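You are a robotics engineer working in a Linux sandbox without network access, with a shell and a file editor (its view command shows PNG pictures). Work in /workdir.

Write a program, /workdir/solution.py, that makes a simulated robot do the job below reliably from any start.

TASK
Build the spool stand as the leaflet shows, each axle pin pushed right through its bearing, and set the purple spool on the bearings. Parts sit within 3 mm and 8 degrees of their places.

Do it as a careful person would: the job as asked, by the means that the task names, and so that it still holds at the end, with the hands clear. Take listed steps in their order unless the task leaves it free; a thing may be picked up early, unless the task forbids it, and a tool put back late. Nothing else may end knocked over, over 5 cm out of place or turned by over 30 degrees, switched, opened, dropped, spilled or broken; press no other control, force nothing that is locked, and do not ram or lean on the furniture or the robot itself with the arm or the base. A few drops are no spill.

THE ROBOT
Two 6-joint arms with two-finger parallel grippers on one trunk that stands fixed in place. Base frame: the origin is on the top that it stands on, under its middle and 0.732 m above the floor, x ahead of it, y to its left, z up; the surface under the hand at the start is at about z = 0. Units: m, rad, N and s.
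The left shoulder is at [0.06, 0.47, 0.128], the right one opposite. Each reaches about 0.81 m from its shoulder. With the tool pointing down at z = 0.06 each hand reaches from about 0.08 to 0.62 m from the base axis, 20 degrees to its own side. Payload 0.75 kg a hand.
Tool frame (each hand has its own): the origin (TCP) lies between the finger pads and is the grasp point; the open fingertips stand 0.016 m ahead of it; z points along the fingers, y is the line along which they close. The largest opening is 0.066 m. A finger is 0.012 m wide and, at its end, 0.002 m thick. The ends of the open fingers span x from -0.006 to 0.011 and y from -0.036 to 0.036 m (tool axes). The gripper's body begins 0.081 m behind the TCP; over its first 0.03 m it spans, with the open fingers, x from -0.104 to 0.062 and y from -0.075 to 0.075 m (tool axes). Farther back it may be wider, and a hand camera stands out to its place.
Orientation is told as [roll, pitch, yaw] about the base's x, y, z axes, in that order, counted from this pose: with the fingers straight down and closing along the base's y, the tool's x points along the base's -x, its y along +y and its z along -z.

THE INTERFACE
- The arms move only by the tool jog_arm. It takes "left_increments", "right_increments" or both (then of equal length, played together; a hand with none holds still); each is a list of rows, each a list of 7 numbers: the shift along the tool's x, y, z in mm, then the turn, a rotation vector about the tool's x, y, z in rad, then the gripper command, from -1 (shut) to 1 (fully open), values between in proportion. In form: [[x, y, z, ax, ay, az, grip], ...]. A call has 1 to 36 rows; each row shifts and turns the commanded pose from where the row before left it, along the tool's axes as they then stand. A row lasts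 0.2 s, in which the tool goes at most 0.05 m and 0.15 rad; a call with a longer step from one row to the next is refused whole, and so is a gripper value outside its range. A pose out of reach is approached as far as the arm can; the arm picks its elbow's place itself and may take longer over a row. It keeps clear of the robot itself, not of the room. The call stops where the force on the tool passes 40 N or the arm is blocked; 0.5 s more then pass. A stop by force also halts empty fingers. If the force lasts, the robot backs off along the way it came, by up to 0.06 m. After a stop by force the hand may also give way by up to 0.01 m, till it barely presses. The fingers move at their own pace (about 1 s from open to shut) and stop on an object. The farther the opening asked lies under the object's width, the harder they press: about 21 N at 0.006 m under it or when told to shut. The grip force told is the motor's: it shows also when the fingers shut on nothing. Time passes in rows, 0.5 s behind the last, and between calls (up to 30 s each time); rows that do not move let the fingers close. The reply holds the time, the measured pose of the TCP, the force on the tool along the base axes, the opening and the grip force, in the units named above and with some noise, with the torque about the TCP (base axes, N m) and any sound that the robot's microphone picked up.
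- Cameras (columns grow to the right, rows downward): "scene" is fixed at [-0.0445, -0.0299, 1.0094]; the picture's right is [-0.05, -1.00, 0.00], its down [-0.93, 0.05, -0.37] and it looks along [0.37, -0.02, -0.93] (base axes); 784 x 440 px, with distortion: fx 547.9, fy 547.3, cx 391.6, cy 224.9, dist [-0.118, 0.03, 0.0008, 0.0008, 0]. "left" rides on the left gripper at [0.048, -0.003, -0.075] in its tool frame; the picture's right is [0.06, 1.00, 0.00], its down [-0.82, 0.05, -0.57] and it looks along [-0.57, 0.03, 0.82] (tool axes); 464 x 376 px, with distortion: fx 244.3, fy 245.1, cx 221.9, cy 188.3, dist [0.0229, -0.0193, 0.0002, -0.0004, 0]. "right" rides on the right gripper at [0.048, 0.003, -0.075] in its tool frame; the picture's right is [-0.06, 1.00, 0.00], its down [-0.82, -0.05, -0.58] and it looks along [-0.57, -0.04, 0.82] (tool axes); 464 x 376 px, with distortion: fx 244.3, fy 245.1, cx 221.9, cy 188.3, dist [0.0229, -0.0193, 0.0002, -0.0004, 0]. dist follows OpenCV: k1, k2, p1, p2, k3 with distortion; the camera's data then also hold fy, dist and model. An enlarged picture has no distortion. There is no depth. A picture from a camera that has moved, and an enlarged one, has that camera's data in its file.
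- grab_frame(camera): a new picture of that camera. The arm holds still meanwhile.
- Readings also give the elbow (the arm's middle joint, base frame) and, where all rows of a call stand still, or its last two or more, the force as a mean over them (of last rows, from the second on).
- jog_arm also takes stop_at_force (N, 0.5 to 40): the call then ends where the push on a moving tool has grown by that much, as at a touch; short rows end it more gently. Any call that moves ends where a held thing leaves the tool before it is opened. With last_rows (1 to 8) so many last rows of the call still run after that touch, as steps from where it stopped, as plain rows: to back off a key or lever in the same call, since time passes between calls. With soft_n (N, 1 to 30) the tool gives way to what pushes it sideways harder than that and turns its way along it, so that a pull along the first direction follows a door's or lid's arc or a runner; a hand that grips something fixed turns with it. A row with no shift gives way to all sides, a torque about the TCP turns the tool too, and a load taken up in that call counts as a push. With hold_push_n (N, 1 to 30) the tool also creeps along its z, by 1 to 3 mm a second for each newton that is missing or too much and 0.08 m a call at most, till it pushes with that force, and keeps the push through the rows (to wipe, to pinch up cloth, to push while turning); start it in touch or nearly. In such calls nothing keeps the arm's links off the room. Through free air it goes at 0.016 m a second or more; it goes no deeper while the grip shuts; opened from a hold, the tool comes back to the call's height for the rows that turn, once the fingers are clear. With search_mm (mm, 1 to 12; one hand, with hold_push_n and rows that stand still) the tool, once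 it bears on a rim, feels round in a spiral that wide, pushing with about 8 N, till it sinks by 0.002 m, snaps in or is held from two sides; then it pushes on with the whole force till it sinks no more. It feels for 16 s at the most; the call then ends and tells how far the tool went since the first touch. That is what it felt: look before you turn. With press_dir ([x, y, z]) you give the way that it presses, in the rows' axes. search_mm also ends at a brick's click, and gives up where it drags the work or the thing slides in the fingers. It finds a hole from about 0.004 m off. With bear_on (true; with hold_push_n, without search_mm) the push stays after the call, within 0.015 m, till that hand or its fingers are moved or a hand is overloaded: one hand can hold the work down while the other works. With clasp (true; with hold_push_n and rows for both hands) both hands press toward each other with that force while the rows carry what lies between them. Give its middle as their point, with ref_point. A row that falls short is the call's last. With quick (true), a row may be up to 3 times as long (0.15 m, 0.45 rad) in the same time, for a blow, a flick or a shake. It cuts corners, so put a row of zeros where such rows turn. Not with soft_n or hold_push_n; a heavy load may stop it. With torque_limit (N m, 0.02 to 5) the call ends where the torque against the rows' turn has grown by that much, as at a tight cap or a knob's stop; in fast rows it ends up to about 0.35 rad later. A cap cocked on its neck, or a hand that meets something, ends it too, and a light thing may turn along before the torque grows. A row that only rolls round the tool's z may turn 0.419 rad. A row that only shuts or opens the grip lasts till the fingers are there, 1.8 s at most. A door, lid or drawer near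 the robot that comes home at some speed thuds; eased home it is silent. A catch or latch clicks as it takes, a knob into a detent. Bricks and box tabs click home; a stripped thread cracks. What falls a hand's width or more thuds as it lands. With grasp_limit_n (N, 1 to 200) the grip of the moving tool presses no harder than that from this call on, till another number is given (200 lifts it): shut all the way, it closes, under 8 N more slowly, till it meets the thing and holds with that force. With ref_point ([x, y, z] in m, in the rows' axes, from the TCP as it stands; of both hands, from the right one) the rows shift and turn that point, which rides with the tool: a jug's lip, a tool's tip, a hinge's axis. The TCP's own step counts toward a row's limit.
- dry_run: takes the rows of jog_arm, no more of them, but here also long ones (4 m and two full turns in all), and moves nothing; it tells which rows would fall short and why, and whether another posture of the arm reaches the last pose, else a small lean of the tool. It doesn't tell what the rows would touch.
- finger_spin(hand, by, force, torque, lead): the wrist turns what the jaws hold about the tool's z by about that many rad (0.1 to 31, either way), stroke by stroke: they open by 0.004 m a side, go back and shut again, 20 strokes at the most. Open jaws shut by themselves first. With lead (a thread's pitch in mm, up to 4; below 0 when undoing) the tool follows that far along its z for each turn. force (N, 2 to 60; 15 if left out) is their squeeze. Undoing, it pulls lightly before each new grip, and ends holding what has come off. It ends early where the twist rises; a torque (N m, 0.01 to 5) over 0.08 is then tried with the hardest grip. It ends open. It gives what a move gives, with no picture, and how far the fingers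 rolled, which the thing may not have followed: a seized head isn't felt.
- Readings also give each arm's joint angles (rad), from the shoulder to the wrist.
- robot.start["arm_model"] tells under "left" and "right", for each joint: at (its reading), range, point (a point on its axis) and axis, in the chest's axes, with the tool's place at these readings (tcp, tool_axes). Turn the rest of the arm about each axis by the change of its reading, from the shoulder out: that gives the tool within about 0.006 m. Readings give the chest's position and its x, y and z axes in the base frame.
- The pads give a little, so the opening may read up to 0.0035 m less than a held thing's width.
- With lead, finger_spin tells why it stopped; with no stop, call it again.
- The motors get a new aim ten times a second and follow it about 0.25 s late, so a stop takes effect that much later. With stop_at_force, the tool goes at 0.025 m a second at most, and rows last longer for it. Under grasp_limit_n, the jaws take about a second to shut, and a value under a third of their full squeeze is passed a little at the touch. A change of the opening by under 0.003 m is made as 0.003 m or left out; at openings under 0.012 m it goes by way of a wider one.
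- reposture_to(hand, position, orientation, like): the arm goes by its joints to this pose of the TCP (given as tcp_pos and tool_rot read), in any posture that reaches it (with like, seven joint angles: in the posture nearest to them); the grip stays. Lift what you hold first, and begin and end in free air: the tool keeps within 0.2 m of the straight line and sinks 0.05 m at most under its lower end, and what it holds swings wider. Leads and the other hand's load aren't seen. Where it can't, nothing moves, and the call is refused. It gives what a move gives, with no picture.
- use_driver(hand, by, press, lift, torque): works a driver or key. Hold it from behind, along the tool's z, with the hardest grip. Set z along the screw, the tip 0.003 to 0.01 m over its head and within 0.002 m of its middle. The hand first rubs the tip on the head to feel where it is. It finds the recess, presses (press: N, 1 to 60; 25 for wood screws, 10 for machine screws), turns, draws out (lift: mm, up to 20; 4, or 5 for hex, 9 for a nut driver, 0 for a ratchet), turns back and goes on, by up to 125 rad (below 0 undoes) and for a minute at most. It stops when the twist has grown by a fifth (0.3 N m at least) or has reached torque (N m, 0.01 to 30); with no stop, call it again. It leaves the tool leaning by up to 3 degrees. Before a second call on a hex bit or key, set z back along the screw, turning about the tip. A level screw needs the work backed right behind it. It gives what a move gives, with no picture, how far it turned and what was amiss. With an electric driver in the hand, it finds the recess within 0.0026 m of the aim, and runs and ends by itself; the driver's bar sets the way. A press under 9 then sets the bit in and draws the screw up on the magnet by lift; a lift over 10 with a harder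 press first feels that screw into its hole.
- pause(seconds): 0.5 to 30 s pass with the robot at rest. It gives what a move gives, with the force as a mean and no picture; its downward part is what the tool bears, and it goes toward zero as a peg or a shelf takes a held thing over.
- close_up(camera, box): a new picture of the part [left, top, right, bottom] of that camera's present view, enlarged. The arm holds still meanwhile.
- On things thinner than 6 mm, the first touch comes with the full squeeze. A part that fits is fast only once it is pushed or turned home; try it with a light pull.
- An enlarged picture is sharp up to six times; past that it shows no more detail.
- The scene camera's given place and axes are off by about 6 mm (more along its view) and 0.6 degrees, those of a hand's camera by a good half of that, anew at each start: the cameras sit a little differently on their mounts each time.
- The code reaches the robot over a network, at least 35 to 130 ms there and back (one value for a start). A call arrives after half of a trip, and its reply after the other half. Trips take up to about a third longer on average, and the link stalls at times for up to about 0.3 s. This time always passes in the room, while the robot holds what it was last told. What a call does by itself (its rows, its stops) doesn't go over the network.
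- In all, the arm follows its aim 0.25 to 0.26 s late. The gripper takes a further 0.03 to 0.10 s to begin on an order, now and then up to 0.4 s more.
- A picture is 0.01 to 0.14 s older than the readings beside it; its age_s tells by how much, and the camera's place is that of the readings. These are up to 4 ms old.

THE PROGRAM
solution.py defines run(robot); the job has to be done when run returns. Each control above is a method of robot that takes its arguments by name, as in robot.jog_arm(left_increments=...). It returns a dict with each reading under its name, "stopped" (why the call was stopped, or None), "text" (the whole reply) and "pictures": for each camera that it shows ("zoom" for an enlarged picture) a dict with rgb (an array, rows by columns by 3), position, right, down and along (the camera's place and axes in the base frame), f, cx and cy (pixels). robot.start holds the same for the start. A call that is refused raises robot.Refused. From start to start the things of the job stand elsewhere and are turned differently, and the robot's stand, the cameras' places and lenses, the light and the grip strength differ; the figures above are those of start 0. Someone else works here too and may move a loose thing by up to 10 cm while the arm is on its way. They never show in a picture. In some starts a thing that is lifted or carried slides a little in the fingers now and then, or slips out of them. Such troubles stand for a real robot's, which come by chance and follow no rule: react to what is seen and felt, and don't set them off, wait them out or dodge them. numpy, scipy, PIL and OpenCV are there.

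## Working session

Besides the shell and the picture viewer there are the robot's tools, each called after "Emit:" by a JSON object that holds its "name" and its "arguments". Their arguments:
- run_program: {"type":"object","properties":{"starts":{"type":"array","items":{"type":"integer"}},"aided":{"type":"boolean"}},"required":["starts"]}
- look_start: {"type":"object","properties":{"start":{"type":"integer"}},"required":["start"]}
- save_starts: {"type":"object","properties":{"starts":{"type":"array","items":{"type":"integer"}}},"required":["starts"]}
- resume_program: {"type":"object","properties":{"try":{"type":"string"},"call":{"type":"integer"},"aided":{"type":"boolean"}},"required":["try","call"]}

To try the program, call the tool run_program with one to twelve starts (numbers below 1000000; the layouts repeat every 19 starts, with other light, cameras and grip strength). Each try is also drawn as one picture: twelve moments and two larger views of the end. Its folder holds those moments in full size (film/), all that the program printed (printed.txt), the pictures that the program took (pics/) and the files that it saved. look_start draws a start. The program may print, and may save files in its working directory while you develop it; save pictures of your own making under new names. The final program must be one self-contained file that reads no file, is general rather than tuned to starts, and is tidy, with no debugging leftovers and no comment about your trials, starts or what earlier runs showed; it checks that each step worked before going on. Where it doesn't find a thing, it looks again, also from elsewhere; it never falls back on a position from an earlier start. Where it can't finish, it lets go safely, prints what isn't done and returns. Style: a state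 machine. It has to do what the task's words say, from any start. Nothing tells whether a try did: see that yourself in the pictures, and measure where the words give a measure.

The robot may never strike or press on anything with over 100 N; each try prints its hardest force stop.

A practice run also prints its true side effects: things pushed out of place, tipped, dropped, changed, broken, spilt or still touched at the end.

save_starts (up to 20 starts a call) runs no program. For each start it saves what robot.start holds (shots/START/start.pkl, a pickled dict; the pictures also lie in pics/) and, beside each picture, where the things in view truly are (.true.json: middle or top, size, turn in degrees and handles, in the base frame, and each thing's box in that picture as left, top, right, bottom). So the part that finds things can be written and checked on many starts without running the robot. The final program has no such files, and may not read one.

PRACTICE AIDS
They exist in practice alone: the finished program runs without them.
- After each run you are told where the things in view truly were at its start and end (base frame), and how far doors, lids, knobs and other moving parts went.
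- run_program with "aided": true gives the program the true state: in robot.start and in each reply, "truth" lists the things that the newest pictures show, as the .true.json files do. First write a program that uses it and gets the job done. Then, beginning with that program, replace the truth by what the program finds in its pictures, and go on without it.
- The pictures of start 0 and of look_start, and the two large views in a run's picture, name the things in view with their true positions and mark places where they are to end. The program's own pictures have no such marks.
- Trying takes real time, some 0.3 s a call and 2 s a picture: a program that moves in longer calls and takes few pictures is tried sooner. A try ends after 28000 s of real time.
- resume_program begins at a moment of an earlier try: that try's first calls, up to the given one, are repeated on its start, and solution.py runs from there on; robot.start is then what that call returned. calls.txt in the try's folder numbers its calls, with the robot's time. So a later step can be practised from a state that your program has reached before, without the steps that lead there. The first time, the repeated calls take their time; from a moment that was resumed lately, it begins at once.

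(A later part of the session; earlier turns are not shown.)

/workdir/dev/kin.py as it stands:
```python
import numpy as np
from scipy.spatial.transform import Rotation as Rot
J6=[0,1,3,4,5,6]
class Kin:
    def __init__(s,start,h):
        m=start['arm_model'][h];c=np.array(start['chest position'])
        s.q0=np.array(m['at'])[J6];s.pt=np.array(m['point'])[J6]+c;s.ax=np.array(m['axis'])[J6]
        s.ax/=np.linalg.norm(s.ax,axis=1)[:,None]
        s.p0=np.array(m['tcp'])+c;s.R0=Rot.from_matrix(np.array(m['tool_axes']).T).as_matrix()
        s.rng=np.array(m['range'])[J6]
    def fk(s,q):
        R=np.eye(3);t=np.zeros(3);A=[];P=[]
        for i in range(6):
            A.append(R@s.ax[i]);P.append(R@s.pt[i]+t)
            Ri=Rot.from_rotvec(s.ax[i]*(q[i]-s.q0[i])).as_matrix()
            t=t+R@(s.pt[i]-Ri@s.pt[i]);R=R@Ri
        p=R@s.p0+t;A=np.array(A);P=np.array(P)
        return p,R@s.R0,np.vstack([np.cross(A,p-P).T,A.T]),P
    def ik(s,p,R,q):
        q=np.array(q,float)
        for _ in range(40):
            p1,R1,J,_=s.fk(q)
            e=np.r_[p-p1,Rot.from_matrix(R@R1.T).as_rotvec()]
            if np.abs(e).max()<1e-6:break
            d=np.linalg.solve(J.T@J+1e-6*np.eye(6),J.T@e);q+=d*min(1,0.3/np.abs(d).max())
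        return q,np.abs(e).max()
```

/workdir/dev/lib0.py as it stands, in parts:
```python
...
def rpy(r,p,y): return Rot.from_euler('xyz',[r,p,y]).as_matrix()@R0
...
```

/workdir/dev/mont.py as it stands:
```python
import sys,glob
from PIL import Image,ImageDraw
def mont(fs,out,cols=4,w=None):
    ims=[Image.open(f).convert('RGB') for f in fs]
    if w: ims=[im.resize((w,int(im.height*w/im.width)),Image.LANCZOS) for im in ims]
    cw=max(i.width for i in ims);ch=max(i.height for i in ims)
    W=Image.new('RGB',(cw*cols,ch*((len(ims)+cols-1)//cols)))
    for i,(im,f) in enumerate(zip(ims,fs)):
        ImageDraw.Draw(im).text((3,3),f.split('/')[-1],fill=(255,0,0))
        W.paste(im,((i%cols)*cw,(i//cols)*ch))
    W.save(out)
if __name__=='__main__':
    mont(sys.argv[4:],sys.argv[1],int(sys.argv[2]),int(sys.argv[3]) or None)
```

```bash
cd /workdir; d=$(ls -d runs/* | tail -1); echo $d; head -c 2500 $d/printed.txt; cat > /tmp/t.py <<'E'
import sys;sys.path.insert(0,'dev')
from kin import *;from lib0 import rpy
import pickle,re
st=pickle.load(open('shots/0/start.pkl','rb'));K=Kin(st,'left')
log=pickle.load(open(sys.argv[1]+'/log.pkl','rb'))
for i,(t,r) in enumerate(log):
    q=np.array(r['left_joint angles'])[J6];p,R,J,P=K.fk(q)
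    qm,_=K.ik(np.array(r['left_tcp_pos']),rpy(*r['left_tool_rot']),q)
    qc,_=K.ik(t[2],t[3],q)
    tau=J.T@np.r_[r['left_wrist_force'],r['left_ft_torque']]
    print(i,t[2],np.round(qm,2),'e',np.round((qc-qm)*1e3,1),'tau',np.round(tau,1))
E
python3 /tmp/t.py $d; python3 dev/mont.py /tmp/a.png 4 464 $(ls $d/pics/0*png | tail -n +4)
```

```text
runs/004_start0
{'stopped': None, 'text': 'left hand would fall short: row 1 (row 1: the arm is stretched; short by 0.526 m and 0.0 rad; no clear posture reaches the last pose from here)', 'left hand would fall short': 'row 1 (row 1: the arm is stretched; short by 0.526 m and 0.0 rad; no clear posture reaches the last pose from here)', 'pictures': {}}
{'stopped': None, 'text': 'every row is in reach', 'every row is in reach': '', 'pictures': {}}
left cmd [0.3  0.24 0.15] err mm [1.2 0.6 5.1] deg [-0.2854 -0.5162  0.2279] F [0.8, 0.5, 6.2] w 0.0659 None [] t 2.6 1.57
left cmd [0.3  0.24 0.15] err mm [1.1 0.7 3.9] deg [-0.2281 -0.5161  0.2281] F [0.3, 1.1, 5.3] w 0.0659 None [] t 5.0 2.18
left cmd [0.3  0.24 0.25] err mm [ 1.6 -0.7 -9.4] deg [1.0872 0.9183 0.1632] F [2.3, -0.9, -7.3] w 0.0659 None [] t 6.6 1.4
left cmd [0.3  0.24 0.25] err mm [ 1.6 -1.1 -8. ] deg [1.0306 0.6886 0.1084] F [2.3, -1.0, -6.8] w 0.0659 None [] t 9.0 2.22
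left cmd [0.3  0.24 0.15] err mm [ 0.3 -0.5  6.2] deg [-0.2858 -0.6305  0.113 ] F [-0.6, -0.8, 6.3] w 0.0659 None [] t 10.6 1.16
left cmd [0.3  0.24 0.15] err mm [ 0.3 -0.3  4.6] deg [-0.2287 -0.5159  0.1136] F [-0.9, -0.5, 4.9] w 0.0659 None [] t 13.0 1.74
left cmd [0.3  0.24 0.1 ] err mm [ 0.7 -1.   5.8] deg [-0.2858 -0.6305  0.113 ] F [0.0, -1.6, 6.1] w 0.0659 None [] t 14.3 1.2
left cmd [0.3  0.24 0.1 ] err mm [ 1.  -0.7  4.8] deg [-0.286  -0.5159  0.1133] F [0.0, -1.0, 5.9] w 0.0659 None [] t 16.7 1.27
left cmd [0.3  0.24 0.15] err mm [ -0.4   0.9 -10.1] deg [1.0877 0.9178 0.1059] F [1.1, -0.9, -8.0] w 0.0659 None [] t 17.9 0.72
left cmd [0.3  0.24 0.15] err mm [-0.5  0.5 -8.9] deg [1.0878 0.8032 0.107 ] F [1.2, -1.7, -7.6] w 0.0659 None [] t 20.3 1.59
left cmd [0.2  0.3  0.15] err mm [ 3.3 -2.3 -1.8] deg [ 0.2294 -0.1141  0.2294] F [8.8, -7.6, -0.1] w 0.0659 None [] t 22.1 1.74
left cmd [0.2  0.3  0.15] err mm [ 2.2 -1.4 -1.8] deg [0.2865 0.0006 0.2292] F [7.6, -7.2, -0.5] w 0.0659 None [] t 24.5 1.55
left cmd [0.3  0.24 0.15] err mm [-2.2  0.8  0.5] deg [-0.1142 -0.4012  0.1142] F [-8.4, 7.2, -4.5] w 0.0659 None [] t 26.4 1.11
left cmd [0.3  0.24 0.15] err mm [-1.1  0.5  1.2] deg [-0.2288 -0.4013  0.1138] F [-7.5, 6.4, -3.2] w 0.0659 None [] t 28.8 1.84
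left cmd [0.3  0.1  0.15] err mm [0.6 1.8 1.4] deg [ 0.0003 -0.2865  0.1146] F [-8.4, 13.1, -4.2] w 0.0659 None [] t 30.8 1.33
left cmd [0.3  0.1  0.15] err mm [0.8 0.8 2. ] deg [-0.1143 -0.2866  0.1143] F [-6.9, 11.1, -2.9] w 0.0659 None [] t 33.2 1.2
left cmd [0.3  0.24 0.15] err mm [ 0.0 [0.3  0.24 0.15] [ 0.76 -0.06  1.89 -0.    1.3   0.77] e [ 2.2  9.3  6.9  2.7 -6.3 -2.5] tau [-0.3 -1.7 -1.5 -0.   0.3  0. ]
1 [0.3  0.24 0.15] [ 0.76 -0.06  1.89 -0.    1.3   0.77] e [ 1.8  8.3  4.   3.5 -3.  -3.1] tau [-0.4 -1.4 -1.1 -0.1  0.4  0. ]
2 [0.3  0.24 0.25] [ 0.76 -0.07  1.61 -0.    1.63  0.77] e [  0.3 -20.4  -8.8   2.6   4.4  -2.5] tau [-0.3  2.4  1.4 -0.1 -0.8 -0. ]
3 [0.3  0.24 0.25] [ 0.77 -0.07  1.61 -0.    1.63  0.77] e [ -1.8 -19.1  -5.5   4.6   3.4  -3.5] tau [-0.3  2.2  1.2 -0.1 -0.9  0. ]
4 [0.3  0.24 0.15] [ 0.77 -0.06  1.89 -0.    1.31  0.77] e [-2.9 10.8  9.   4.2 -8.4 -5.9] tau [ 0.3 -1.8 -1.6  0.2  0.3  0. ]
5 [0.3  0.24 0.15] [ 0.77 -0.06  1.89 -0.    1.3   0.77] e [-2.1  8.5  6.1  3.5 -5.4 -4.9] tau [ 0.3 -1.3 -1.   0.1  0.4 -0. ]
6 [0.3  0.24 0.1 ] [ 0.77 -0.01  2.   -0.    1.14  0.77] e [-3.1 11.4  7.3  4.5 -7.4 -7. ] tau [ 0.4 -1.7 -1.7  0.2  0.1 -0. ]
7 [0.3  0.24 0.1 ] [ 0.76 -0.    2.   -0.    1.14  0.77] e [-1.   9.1  6.4  2.9 -5.6 -4.2] tau [ 0.2 -1.6 -1.5  0.1  0.2  0. ]
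8 [0.3  0.24 0.15] [ 0.76 -0.03  1.91 -0.    1.29  0.77] e [ -0.4 -22.3  -9.4   2.7   7.   -3.1] tau [-0.   2.3  1.5 -0.1 -0.7 -0. ]
9 [0.3  0.24 0.15] [ 0.77 -0.03  1.9  -0.    1.29  0.77] e [ -2.3 -20.8  -6.9   4.1   4.5  -5.4] tau [ 0.1  2.2  1.2  0.  -0.8  0. ]
10 [0.2  0.3  0.15] [ 0.88 -0.41  2.25 -0.    1.31  0.88] e [  1.2 -16.8   6.7   4.2   8.3  -3.9] tau [-0.4 -0.1 -3.6 -0.3 -2.7 -0. ]
11 [0.2  0.3  0.15] [ 0.88 -0.41  2.25 -0.    1.31  0.88] e [  0.8 -13.3   4.    3.3   5.5  -4.1] tau [-0.3 -0.1 -3.1 -0.2 -2.5 -0. ]
12 [0.3  0.24 0.15] [ 0.77 -0.06  1.91 -0.    1.29  0.77] e [ -4.9  11.3 -11.2   3.6   6.3  -7.9] tau [0.2 0.9 4.  0.1 1.8 0. ]
13 [0.3  0.24 0.15] [ 0.77 -0.06  1.9  -0.    1.29  0.77] e [-2.4  9.6 -6.9  2.1  5.1 -4.9] tau [0.2 0.5 3.3 0.1 1.6 0. ]
14 [0.3  0.1  0.15] [ 0.99  0.29  1.44 -0.    1.41  1.  ] e [ 1.5  6.7 -5.2  4.3  1.2 -1.2] tau [-0.1  1.2  4.8  0.1  2.8  0. ]
15 [0.3  0.1  0.15] [ 0.99  0.29  1.43 -0.    1.41  1.  ] e [ 1.1  4.9 -0.5  3.1  0.  -1.4] tau [-0.1  0.6  3.7 -0.   2.3 -0. ]
16 [0.3  0.24 0.15] [ 0.77 -0.03  1.89 -0.    1.3   0.77] e [ -5.4 -25.3   6.1   4.   -1.2  -6.4] tau [ 0.5  0.  -4.1  0.3 -2.4  0. ]
17 [0.3  0.24 0.15] [ 0.77 -0.03  1.89 -0.    1.3   0.77] e [ -4.3 -24.3   3.1   4.    0.7  -7.3] tau [ 0.5  0.2 -3.8  0.3 -2.3  0. ]
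18 [0.315 0.025 0.12 ] [ 1.05  0.57  1.09 -0.    1.48  1.05] e [  3.2   8.7 -14.2   4.5   5.8   0.8] tau [-0.   1.9  5.3  0.1  3.6  0. ]
19 [0.315 0.025 0.12 ] [ 1.05  0.58  1.08 -0.    1.48  1.05] e [ 3.1  3.1 -4.3  4.5  1.5  0.6] tau [ 0.2  1.3  4.6  0.2  3.2 -0. ]
20 [0.3  0.24 0.15] [ 0.77 -0.03  1.89 -0.    1.3   0.77] e [ -4.1 -22.8   7.6   2.5  -3.9  -4.7] tau [ 0.4  0.1 -4.   0.2 -2.4  0. ]
21 [0.3  0.24 0.15] [ 0.77 -0.03  1.89 -0.    1.3   0.77] e [ -4.3 -21.6   4.8   4.   -3.7  -7.3] tau [ 0.5  0.  -3.9  0.2 -2.2  0. ]
22 [0.3  0.24 0.25] [ 0.77 -0.07  1.62 -0.    1.62  0.77] e [ -3.  -18.3 -16.1   3.2  10.4  -6.8] tau [-0.2  2.3  1.4 -0.1 -0.8  0. ]
23 [0.3  0.24 0.25] [ 0.77 -0.07  1.61 -0.    1.62  0.77] e [ -2.6 -18.  -10.1   3.2   5.5  -6.4] tau [ 0.1  1.8  0.7  0.  -1.   0. ]
24 [0.3  0.24 0.15] [ 0.77 -0.06  1.89 -0.    1.3   0.77] e [-3.5  9.6  6.5  4.2 -4.8 -4.6] tau [ 0.4 -1.8 -1.5  0.1  0.4 -0. ]
25 [0.3  0.24 0.15] [ 0.77 -0.06  1.89 -0.    1.3   0.77] e [-2.7  8.4  4.8  2.7 -3.3 -4.4] tau [ 0.1 -1.2 -0.8  0.   0.5  0. ]
26 [0.3  0.24 0.1 ] [ 0.77 -0.01  2.   -0.    1.14  0.77] e [-4.4 12.3  6.2  4.5 -7.2 -6.2] tau [ 0.1 -1.8 -1.4  0.   0.3  0. ]
27 [0.3  0.24 0.1 ] [ 0.77 -0.01  2.   -0.    1.14  0.77] e [-2.7 10.6  3.9  2.9 -4.6 -3.9] tau [ 0.2 -1.8 -1.4  0.1  0.3  0. ]
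28 [0.3  0.24 0.15] [ 0.76 -0.03  1.91 -0.    1.29  0.77] e [ -0.9 -21.7  -8.    2.7   5.   -3.5] tau [ 0.5  2.3  1.1  0.3 -0.9  0. ]
29 [0.3  0.24 0.15] [ 0.76 -0.03  1.9  -0.    1.29  0.77] e [  0.2 -19.8  -5.7   2.7   3.6  -2.4] tau [ 0.3  2.2  0.9  0.2 -1.   0. ]
30 [0.2  0.3  0.15] [ 0.88 -0.41  2.25 -0.    1.31  0.88] e [  1.  -18.4   6.9   4.2   9.7  -4.1] tau [-0.3 -0.1 -3.8 -0.3 -2.8 -0. ]
31 [0.2  0.3  0.15] [ 0.88 -0.41  2.25 -0.    1.31  0.88] e [  0.5 -16.4   4.6   3.3   7.9  -4.4] tau [-0.3 -0.2 -3.5 -0.2 -2.5 -0. ]
32 [0.3  0.24 0.15] [ 0.77 -0.07  1.91 -0.    1.29  0.77] e [ -5.8  14.  -14.3   3.6   6.7  -6.7] tau [0.3 0.6 4.1 0.1 2.  0. ]
33 [0.3  0.24 0.15] [ 0.77 -0.06  1.91 -0.    1.29  0.77] e [-3.7 11.3 -9.5  2.8  5.3 -6.4] tau [0.2 0.4 3.5 0.1 1.8 0.1]
34 [0.3  0.1  0.15] [ 0.99  0.29  1.44 -0.    1.41  1.  ] e [  1.7   7.8 -10.9   4.3   5.8  -1. ] tau [-0.3  1.4  4.7 -0.   2.6  0. ]
35 [0.3  0.1  0.15] [ 0.99  0.29  1.44 -0.    1.41  1.  ] e [ 1.3  6.5 -7.2  3.2  5.2 -1.2] tau [-0.1  1.1  4.3  0.   2.4 -0. ]
36 [0.27 0.06 0.12] [ 1.1   0.38  1.41 -0.    1.36  1.1 ] e [ 1.4  4.9 -4.7  4.2 -8.2 -0.5] tau [ 0.1  1.1  4.7  0.2  3.3 -0. ]
37 [0.25  0.025 0.1  ] [ 1.17  0.48  1.32 -0.01  1.35  1.17] e [ 1.   4.9 -7.1  6.3 -7.1 -3.4] tau [-0.3  1.3  4.9 -0.   3.6 -0. ]
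38 [0.33  0.025 0.1  ] [0.91 0.85 0.71 0.31 1.83 0.95] e [-4.3 -0.2  5.  15.2 -3.4 -5.4] tau [ 2.   2.7  5.7 -0.1  4.7  0.1]
39 [0.315 0.025 0.11 ] [ 1.05  0.63  1.09 -0.01  1.46 -0.51] e [  0.9 -42.8  14.    7.7  -9.4  -9.1] tau [-0.1 -1.  -6.   0.1 -4.7  0. ]
40 [0.315 0.    0.09 ] [ 1.07  0.68  1.   -0.01  1.46 -0.49] e [  1.    8.1 -13.6   7.6   6.1  -3.7] tau [-0.2  2.6  6.2  0.1  4.3  0. ]
41 [0.315 0.04  0.09 ] [ 0.95  0.38  1.61  0.28  0.87 -0.78] e [ -6.4 -35.4  10.9  19.7  -6.4 -12.2] tau [-0.2  0.9 -3.9  0.2 -2.7 -0.1]
42 [0.28  0.04  0.085] [ 1.01  0.33  1.71  0.28  0.81 -0.72] e [  2.3 -34.3  10.   11.5  -5.2  -2.7] tau [-1.   0.6 -4.2  0.2 -2.6  0.1]
43 [0.28 0.06 0.11] [ 1.08  0.4   1.41 -0.01  1.33  1.07] e [ -2.7   6.6 -10.2   8.2   5.7   4.4] tau [ 0.2  1.3  4.9 -0.   2.9 -0. ]
44 [0.28 0.06 0.11] [ 1.08  0.4   1.4  -0.01  1.33  2.65] e [-3.6  3.  -5.2 10.6  2.   0.7] tau [-0.1 -0.9 -0.2 -0.1  0.6 -0. ]
45 [0.28  0.07  0.085] [0.96 0.24 1.86 0.37 0.74 2.29] e [ -4.1 -30.9  10.1  19.2 -12.6  -9.6] tau [-0.3  0.5 -4.6  0.3 -2.7 -0. ]
46 [0.28  0.085 0.06 ] [0.94 0.24 1.94 0.42 0.66 2.2 ] e [ -3.7 -20.9   8.1  16.9  -9.3  -7.4] tau [ 0.1  0.1 -3.5  0.3 -1.7 -0.1]
47 [0.28  0.085 0.15 ] [0.94 0.11 1.81 0.33 0.91 2.34] e [ -2.9 -28.3 -10.8   7.    6.2   2.7] tau [-0.1  3.5  2.2 -0.2 -0.1  0.1]
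```

View /tmp/a.png

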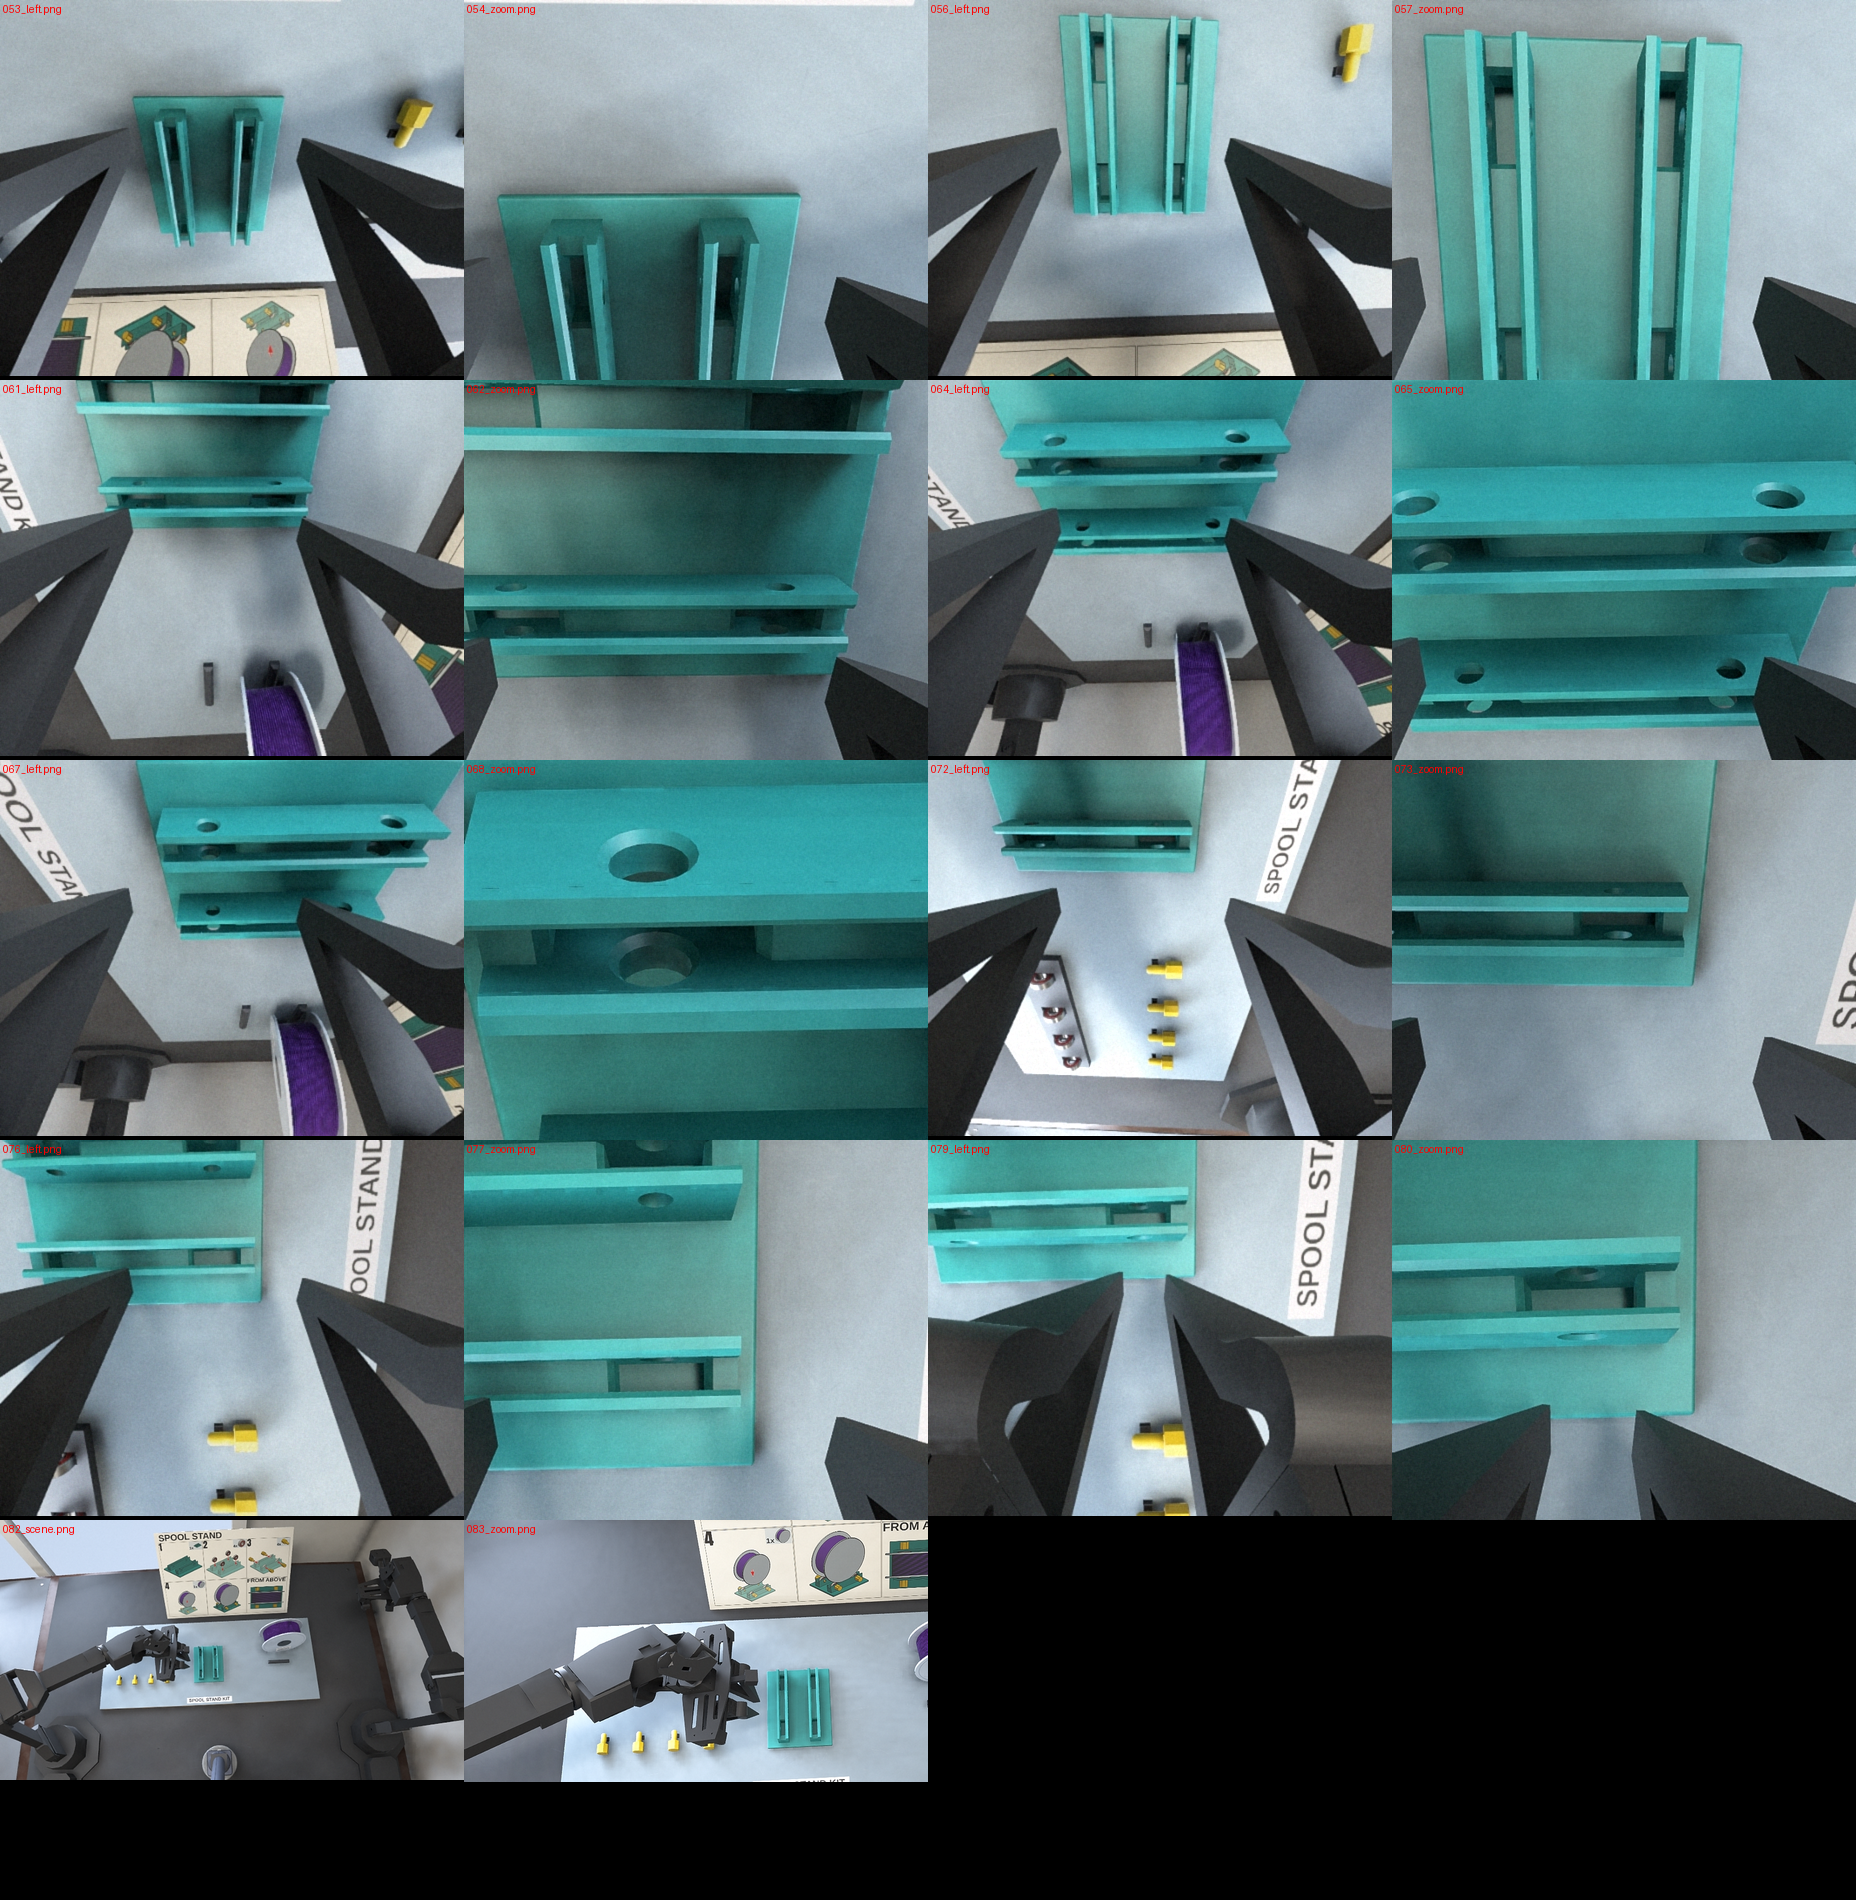

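```bash
cd /workdir; d=runs/004_start0/pics; python3 - <<'E'
from PIL import Image
import numpy as np
d='runs/004_start0/pics/'
fs=['068_zoom','080_zoom','057_zoom','054_zoom']
W=Image.new('RGB',(1600,1296))
for i,f in enumerate(fs):
    a=np.asarray(Image.open(d+f+'.png').convert('RGB')).astype(float)
    a=255*(a/255)**0.6
    W.paste(Image.fromarray(a.astype('uint8')).resize((800,648),Image.BICUBIC),((i%2)*800,(i//2)*648))
W.save('/tmp/a.png')
E
cat $d/068_zoom.json $d/067_left.json
```

```text
{"position": [0.2791, 0.113, 0.1231], "right": [0.9981, 0.054, -0.0293], "down": [0.0543, -0.5521, 0.8321], "along": [0.0288, -0.8321, -0.5539], "f": 938.6, "cx": 239.1, "cy": 564.6, "age_s": 0.036}{"position": [0.2791, 0.113, 0.1231], "right": [0.9981, 0.0539, -0.0294], "down": [0.0544, -0.5521, 0.8321], "along": [0.0286, -0.8321, -0.5539], "f": 244.3, "cx": 221.9, "cy": 188.3, "fy": 245.1, "dist": [0.0229, -0.0193, 0.0002, -0.0004, 0], "model": "radial", "age_s": 0.035}
```

View /tmp/a.png

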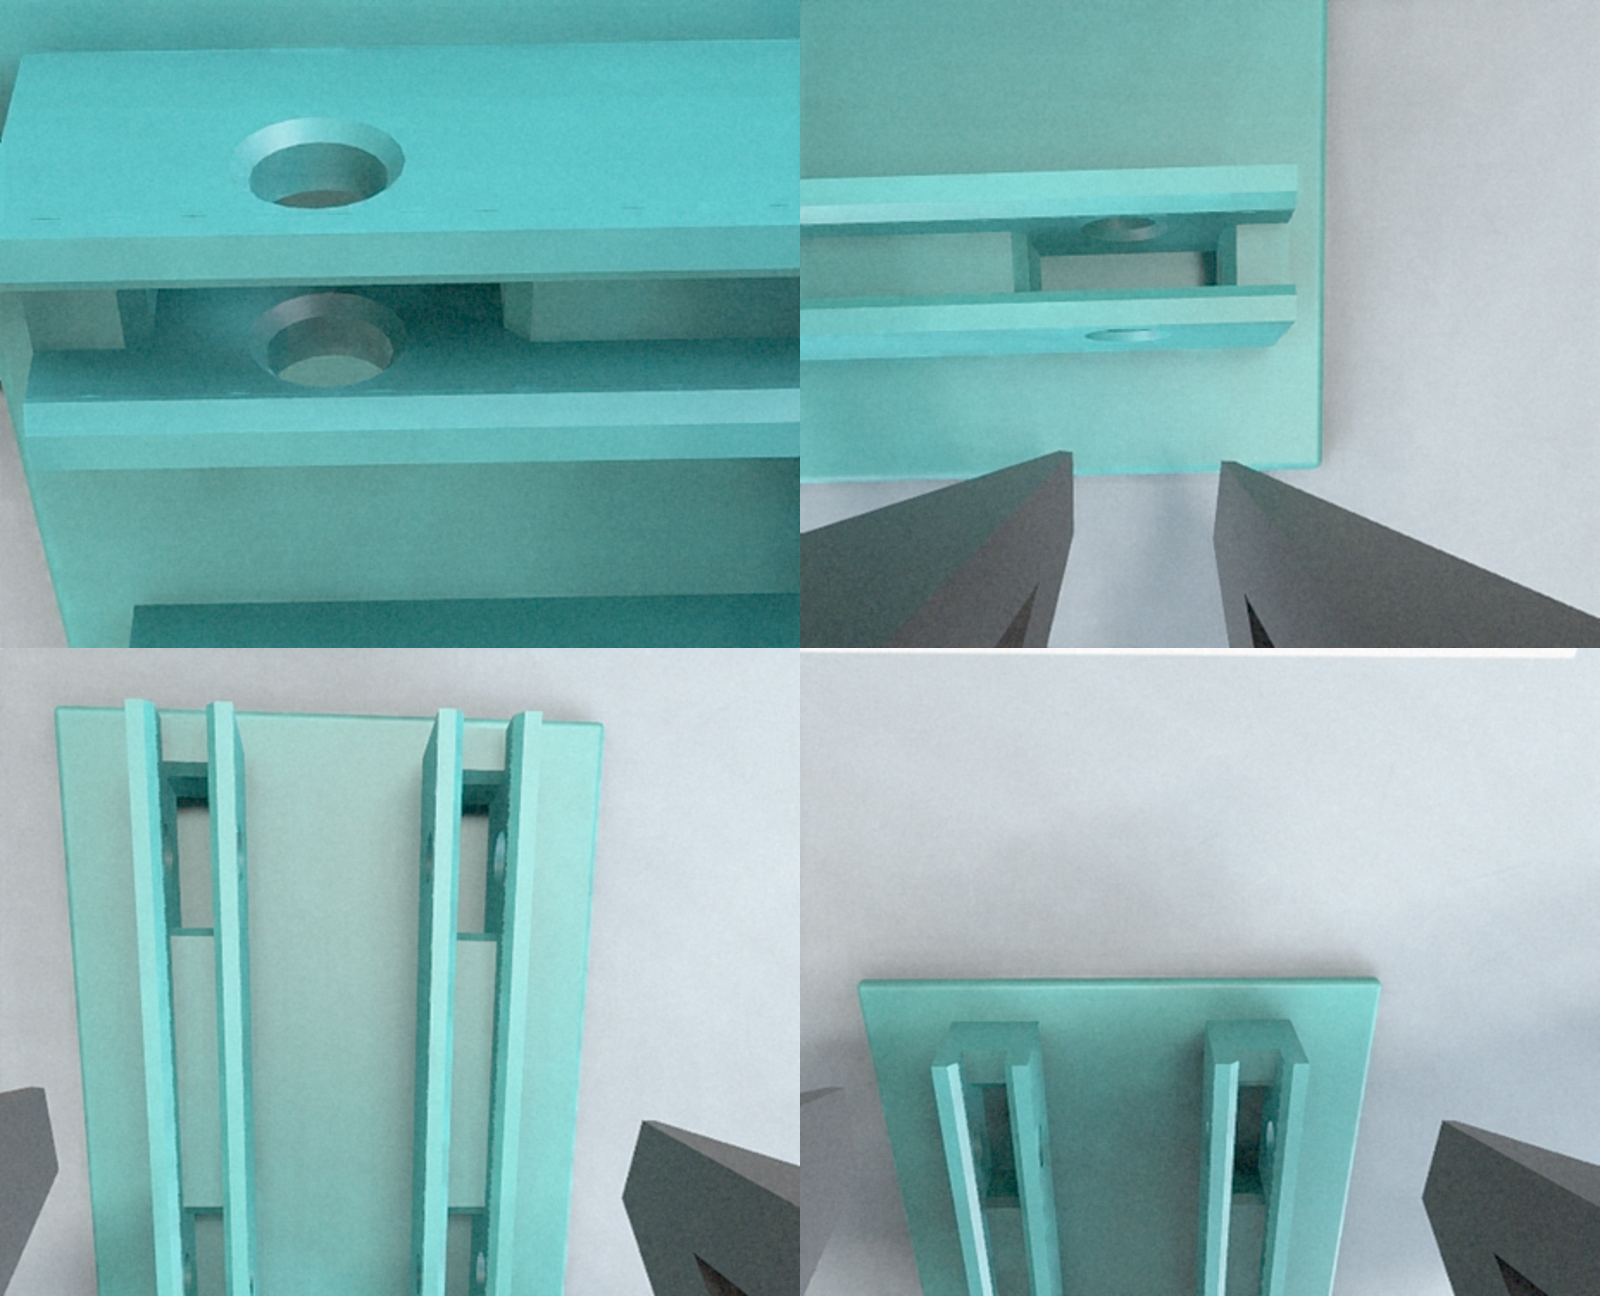

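```bash
cd /workdir; cat > dev/fit0.py <<'E'
import numpy as np, cv2, json
from PIL import Image
from scipy.spatial.transform import Rotation as Rot
from scipy.optimize import least_squares
np.set_printoptions(precision=3,suppress=True,linewidth=160)
def load(f):
    p=json.load(open(f+'.json'));p['rgb']=np.asarray(Image.open(f+'.png').convert('RGB'));return p
def proj(p,P):
    x=P[:,0]/P[:,2];y=P[:,1]/P[:,2]
    if 'dist' in p:
        k1,k2,p1,p2,k3=p['dist'];r=x*x+y*y;g=1+k1*r+k2*r*r
        x,y=x*g+2*p1*x*y+p2*(r+2*x*x),y*g+p1*(r+2*y*y)+2*p2*x*y
    return np.c_[p['f']*x+p['cx'],p.get('fy',p['f'])*y+p['cy']]
def camR(p): return Rot.from_matrix(np.array([p['right'],p['down'],p['along']]).T).as_matrix()
E
cat > /tmp/t.py <<'E'
import sys;sys.path.insert(0,'dev')
from fit0 import *
d='runs/004_start0/pics/'
k=464/800
names=dict(t=3.5,a=54,yc=23.5,wo=8,wi=4,cy=1.5,cz=2,hf=17,pl=11.5,pc=1.5,hx=35,hz=15,cr=5.2)
H=26
obs={
'054_zoom':[((60,334),'-62,-48,t/2'),((580,333),'-62,48,t/2'),((153,375),'-a,-yc-wo,t'),((240,375),'-a,-yc+wo,t'),((406,373),'-a,yc-wo,t'),((493,373),'-a,yc+wo,t'),
 ((132,417),'-a,-yc-wo,H'),((152,417),'-a,-yc-wi-cy,H'),((212,418),'-a,-yc+wi+cy,H'),((228,417),'-a,-yc+wo,H'),((414,416),'-a,yc-wo,H'),((429,416),'-a,yc-wi-cy,H'),((493,415),'-a,yc+wi+cy,H'),((509,415),'-a,yc+wo,H')],
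'057_zoom':[((55,59),'-62,-48,t/2'),((604,76),'-62,48,t/2'),((125,51),'-a,-yc-wo,H'),((141,51),'-a,-yc-wi-cy,H'),((218,53),'-a,-yc+wi+cy,H'),((233,54),'-a,-yc+wo,H'),((439,60),'-a,yc-wo,H'),((455,60),'-a,yc-wi-cy,H'),((527,63),'-a,yc+wi+cy,H'),((543,63),'-a,yc+wo,H'),
 ((162,112),'-hx-pl-pc,-yc-wi,hf'),((172,287),'-hx+pl+pc,-yc-wi,hf'),((497,293),'-hx+pl+pc,yc+wi,hf'),((477,559),'hx-pl-pc,yc+wi,hf'),((185,558),'hx-pl-pc,-yc-wi,hf'),((505,123),'-hx-pl-pc,yc+wi,hf'),((168,206),'-hx,-yc-wi,hz'),((499,209),'-hx,yc+wi,hz'),((490,620),'hx,yc+wi,hz')],
'080_zoom':[((524,467),'-62,48,t/2'),((497,164),'-a,yc-wo,H'),((497,191),'-a,yc-wi-cy,H'),((497,210),'-a,yc-wi,H-cz'),((497,295),'-a,yc+wi+cy,H'),((497,321),'-a,yc+wo,H'),((477,344),'-a,yc+wo,t'),((487,222),'-a,yc-wi,hf'),((438,226),'-hx-pl-pc,yc-wi,hf'),((212,233),'-hx+pl+pc,yc-wi,hf'),((324,228),'-hx,yc-wi,hz'),((326,334),'-hx,yc+wo,hz'),((243,255),'-hx+pl,yc-wi,t'),((402,251),'-hx-pl,yc-wi,t')],
'068_zoom':[((21,52),'-a,yc+wo,t'),((318,163),'-hx,yc+wo,hz'),((405,160),'-hx+cr,yc+wo,hz'),((231,165),'-hx-cr,yc+wo,hz'),((328,338),'-hx,yc-wi,hz'),((33,351),'-a,yc-wi,hf'),((25,405),'-a,yc-wi,H-cz'),((26,437),'-a,yc-wi-cy,H'),((35,471),'-a,yc-wo,H'),((123,348),'-hx-pl-pc,yc-wi,hf'),((532,341),'-hx+pl+pc,yc-wi,hf'),((134,605),'-a,-yc+wo,t')],
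}
full={'054_zoom':('053_left',[((139+0,231),None)]),}
# extra points from the wide pictures (original pixels)
wide={'057_zoom':('056_left',[((1073-928,212),'62,-48,t'),((1206-928,212),'62,48,t')]),
'054_zoom':('053_left',[((160,232),'62,-48,t'),((264,230),'62,48,t')]),
'068_zoom':('067_left',[((393,822-760),'hx,yc+wo,hz'),((451,832-760),'a,yc+wo,H'),((438,803-760),'a,yc+wo,t'),((213,910-760),'-hx,-yc+wo,hz')]),
'080_zoom':('079_left',[((941-928,1282-1140),'62,48,t/2'),((965-928,1240-1140),'hx,yc+wo,hz')])}
pics={f:load(d+f) for f in obs};wp={f:load(d+wide[f][0]) for f in obs}
B=np.array([315,25,9.])
def res(x):
    v=dict(zip(names,x));v['H']=H;out=[]
    for i,(f,o) in enumerate(obs.items()):
        p=pics[f];w=x[len(names)+6*i:][:6]
        R=Rot.from_rotvec(w[:3]).as_matrix()@camR(p);c=np.array(p['position'])*1e3+w[3:]
        P=np.array([eval(e,{},v) for _,e in o])+B
        out.append((proj(p,(P-c)@R)-((np.array([u for u,_ in o])+.5)*k-.5)).ravel())
        o=wide[f][1];P=np.array([eval(e,{},v) for _,e in o])+B
        out.append((proj(wp[f],(P-c)@R)-np.array([u for u,_ in o])).ravel())
    return np.concatenate(out)
r=least_squares(res,np.r_[list(names.values()),np.zeros(24)],loss='soft_l1')
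print(dict(zip(names,np.round(r.x,2))));W=r.x[len(names):].reshape(-1,6);print(np.degrees(W[:,:3]),W[:,3:]);print(np.round(r.fun,1))
E
python3 /tmp/t.py; python3 dev/mont.py /tmp/a.png 7 280 shots/{0,1,2,3,4,5,6,7,8,9,10,11,12,13,14,15,16,17,18}/pics/000_left.png shots/{2,3,4,5,6,7,8,9,11,12,13,14,15,16,18}/pics/000_right.png
```

```text
{'t': np.float64(6.02), 'a': np.float64(54.86), 'yc': np.float64(23.69), 'wo': np.float64(8.01), 'wi': np.float64(3.78), 'cy': np.float64(1.59), 'cz': np.float64(1.11), 'hf': np.float64(19.45), 'pl': np.float64(10.43), 'pc': np.float64(2.66), 'hx': np.float64(35.79), 'hz': np.float64(18.82), 'cr': np.float64(5.09)}
[[ 1.254 -2.517 -3.312]
 [ 1.451 -1.782 -2.733]
 [ 2.555 -1.089 -4.272]
 [-0.802 -2.454 -3.704]] [[ 2.325  3.458 -2.292]
 [ 1.362  0.762 -5.693]
 [-5.546 -2.397 -4.762]
 [ 5.021 -2.446 -4.017]]
[  0.4  -1.5  -0.1  -1.9  -0.    0.2  -0.5  -0.    0.3   0.7  -0.9   0.4   0.3   0.3  -2.1   0.3   0.4  -0.5   0.2   0.    0.2  -0.1   0.5  -0.1   0.    0.3
  -0.3   0.2   1.5   0.2  -0.4   0.4   1.   -0.7  -1.2  -1.    0.1  -0.3   1.1  -0.   -1.7   0.1  -0.2  -0.1  -0.    0.1   0.6   0.4  -0.9  -0.1  -0.4   0.2
   0.9  -0.   -0.1   0.9  -0.1   0.5   4.8  -0.4  -0.3   0.2  -0.4  -1.    0.3  -1.5   0.4   0.9  -4.9   3.9   1.    1.3   0.4  -0.2  -2.5  -0.4   0.4  -0.5
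   0.3  -0.5  -0.8  -0.5  -0.1   0.8  -0.2   0.4  -2.6   0.2   0.7   0.2  -0.7  -1.3  -0.6  -1.6   0.1   0.3   1.2   0.8   3.    0.7   2.9   0.3   0.   -0.2
  -0.2   1.1  -1.6   0.2  -0.   -0.1  -0.    0.7  -0.   -0.4   0.5   0.3  -0.   -0.7  -1.1  -0.2   0.2   0.1   0.   -0.1   1.5   0.1  -0.    0.    0.6   0.1
   0.3  -0.5   0.6   0.1 -11.3   0.7  -0.2  -1.4]
```

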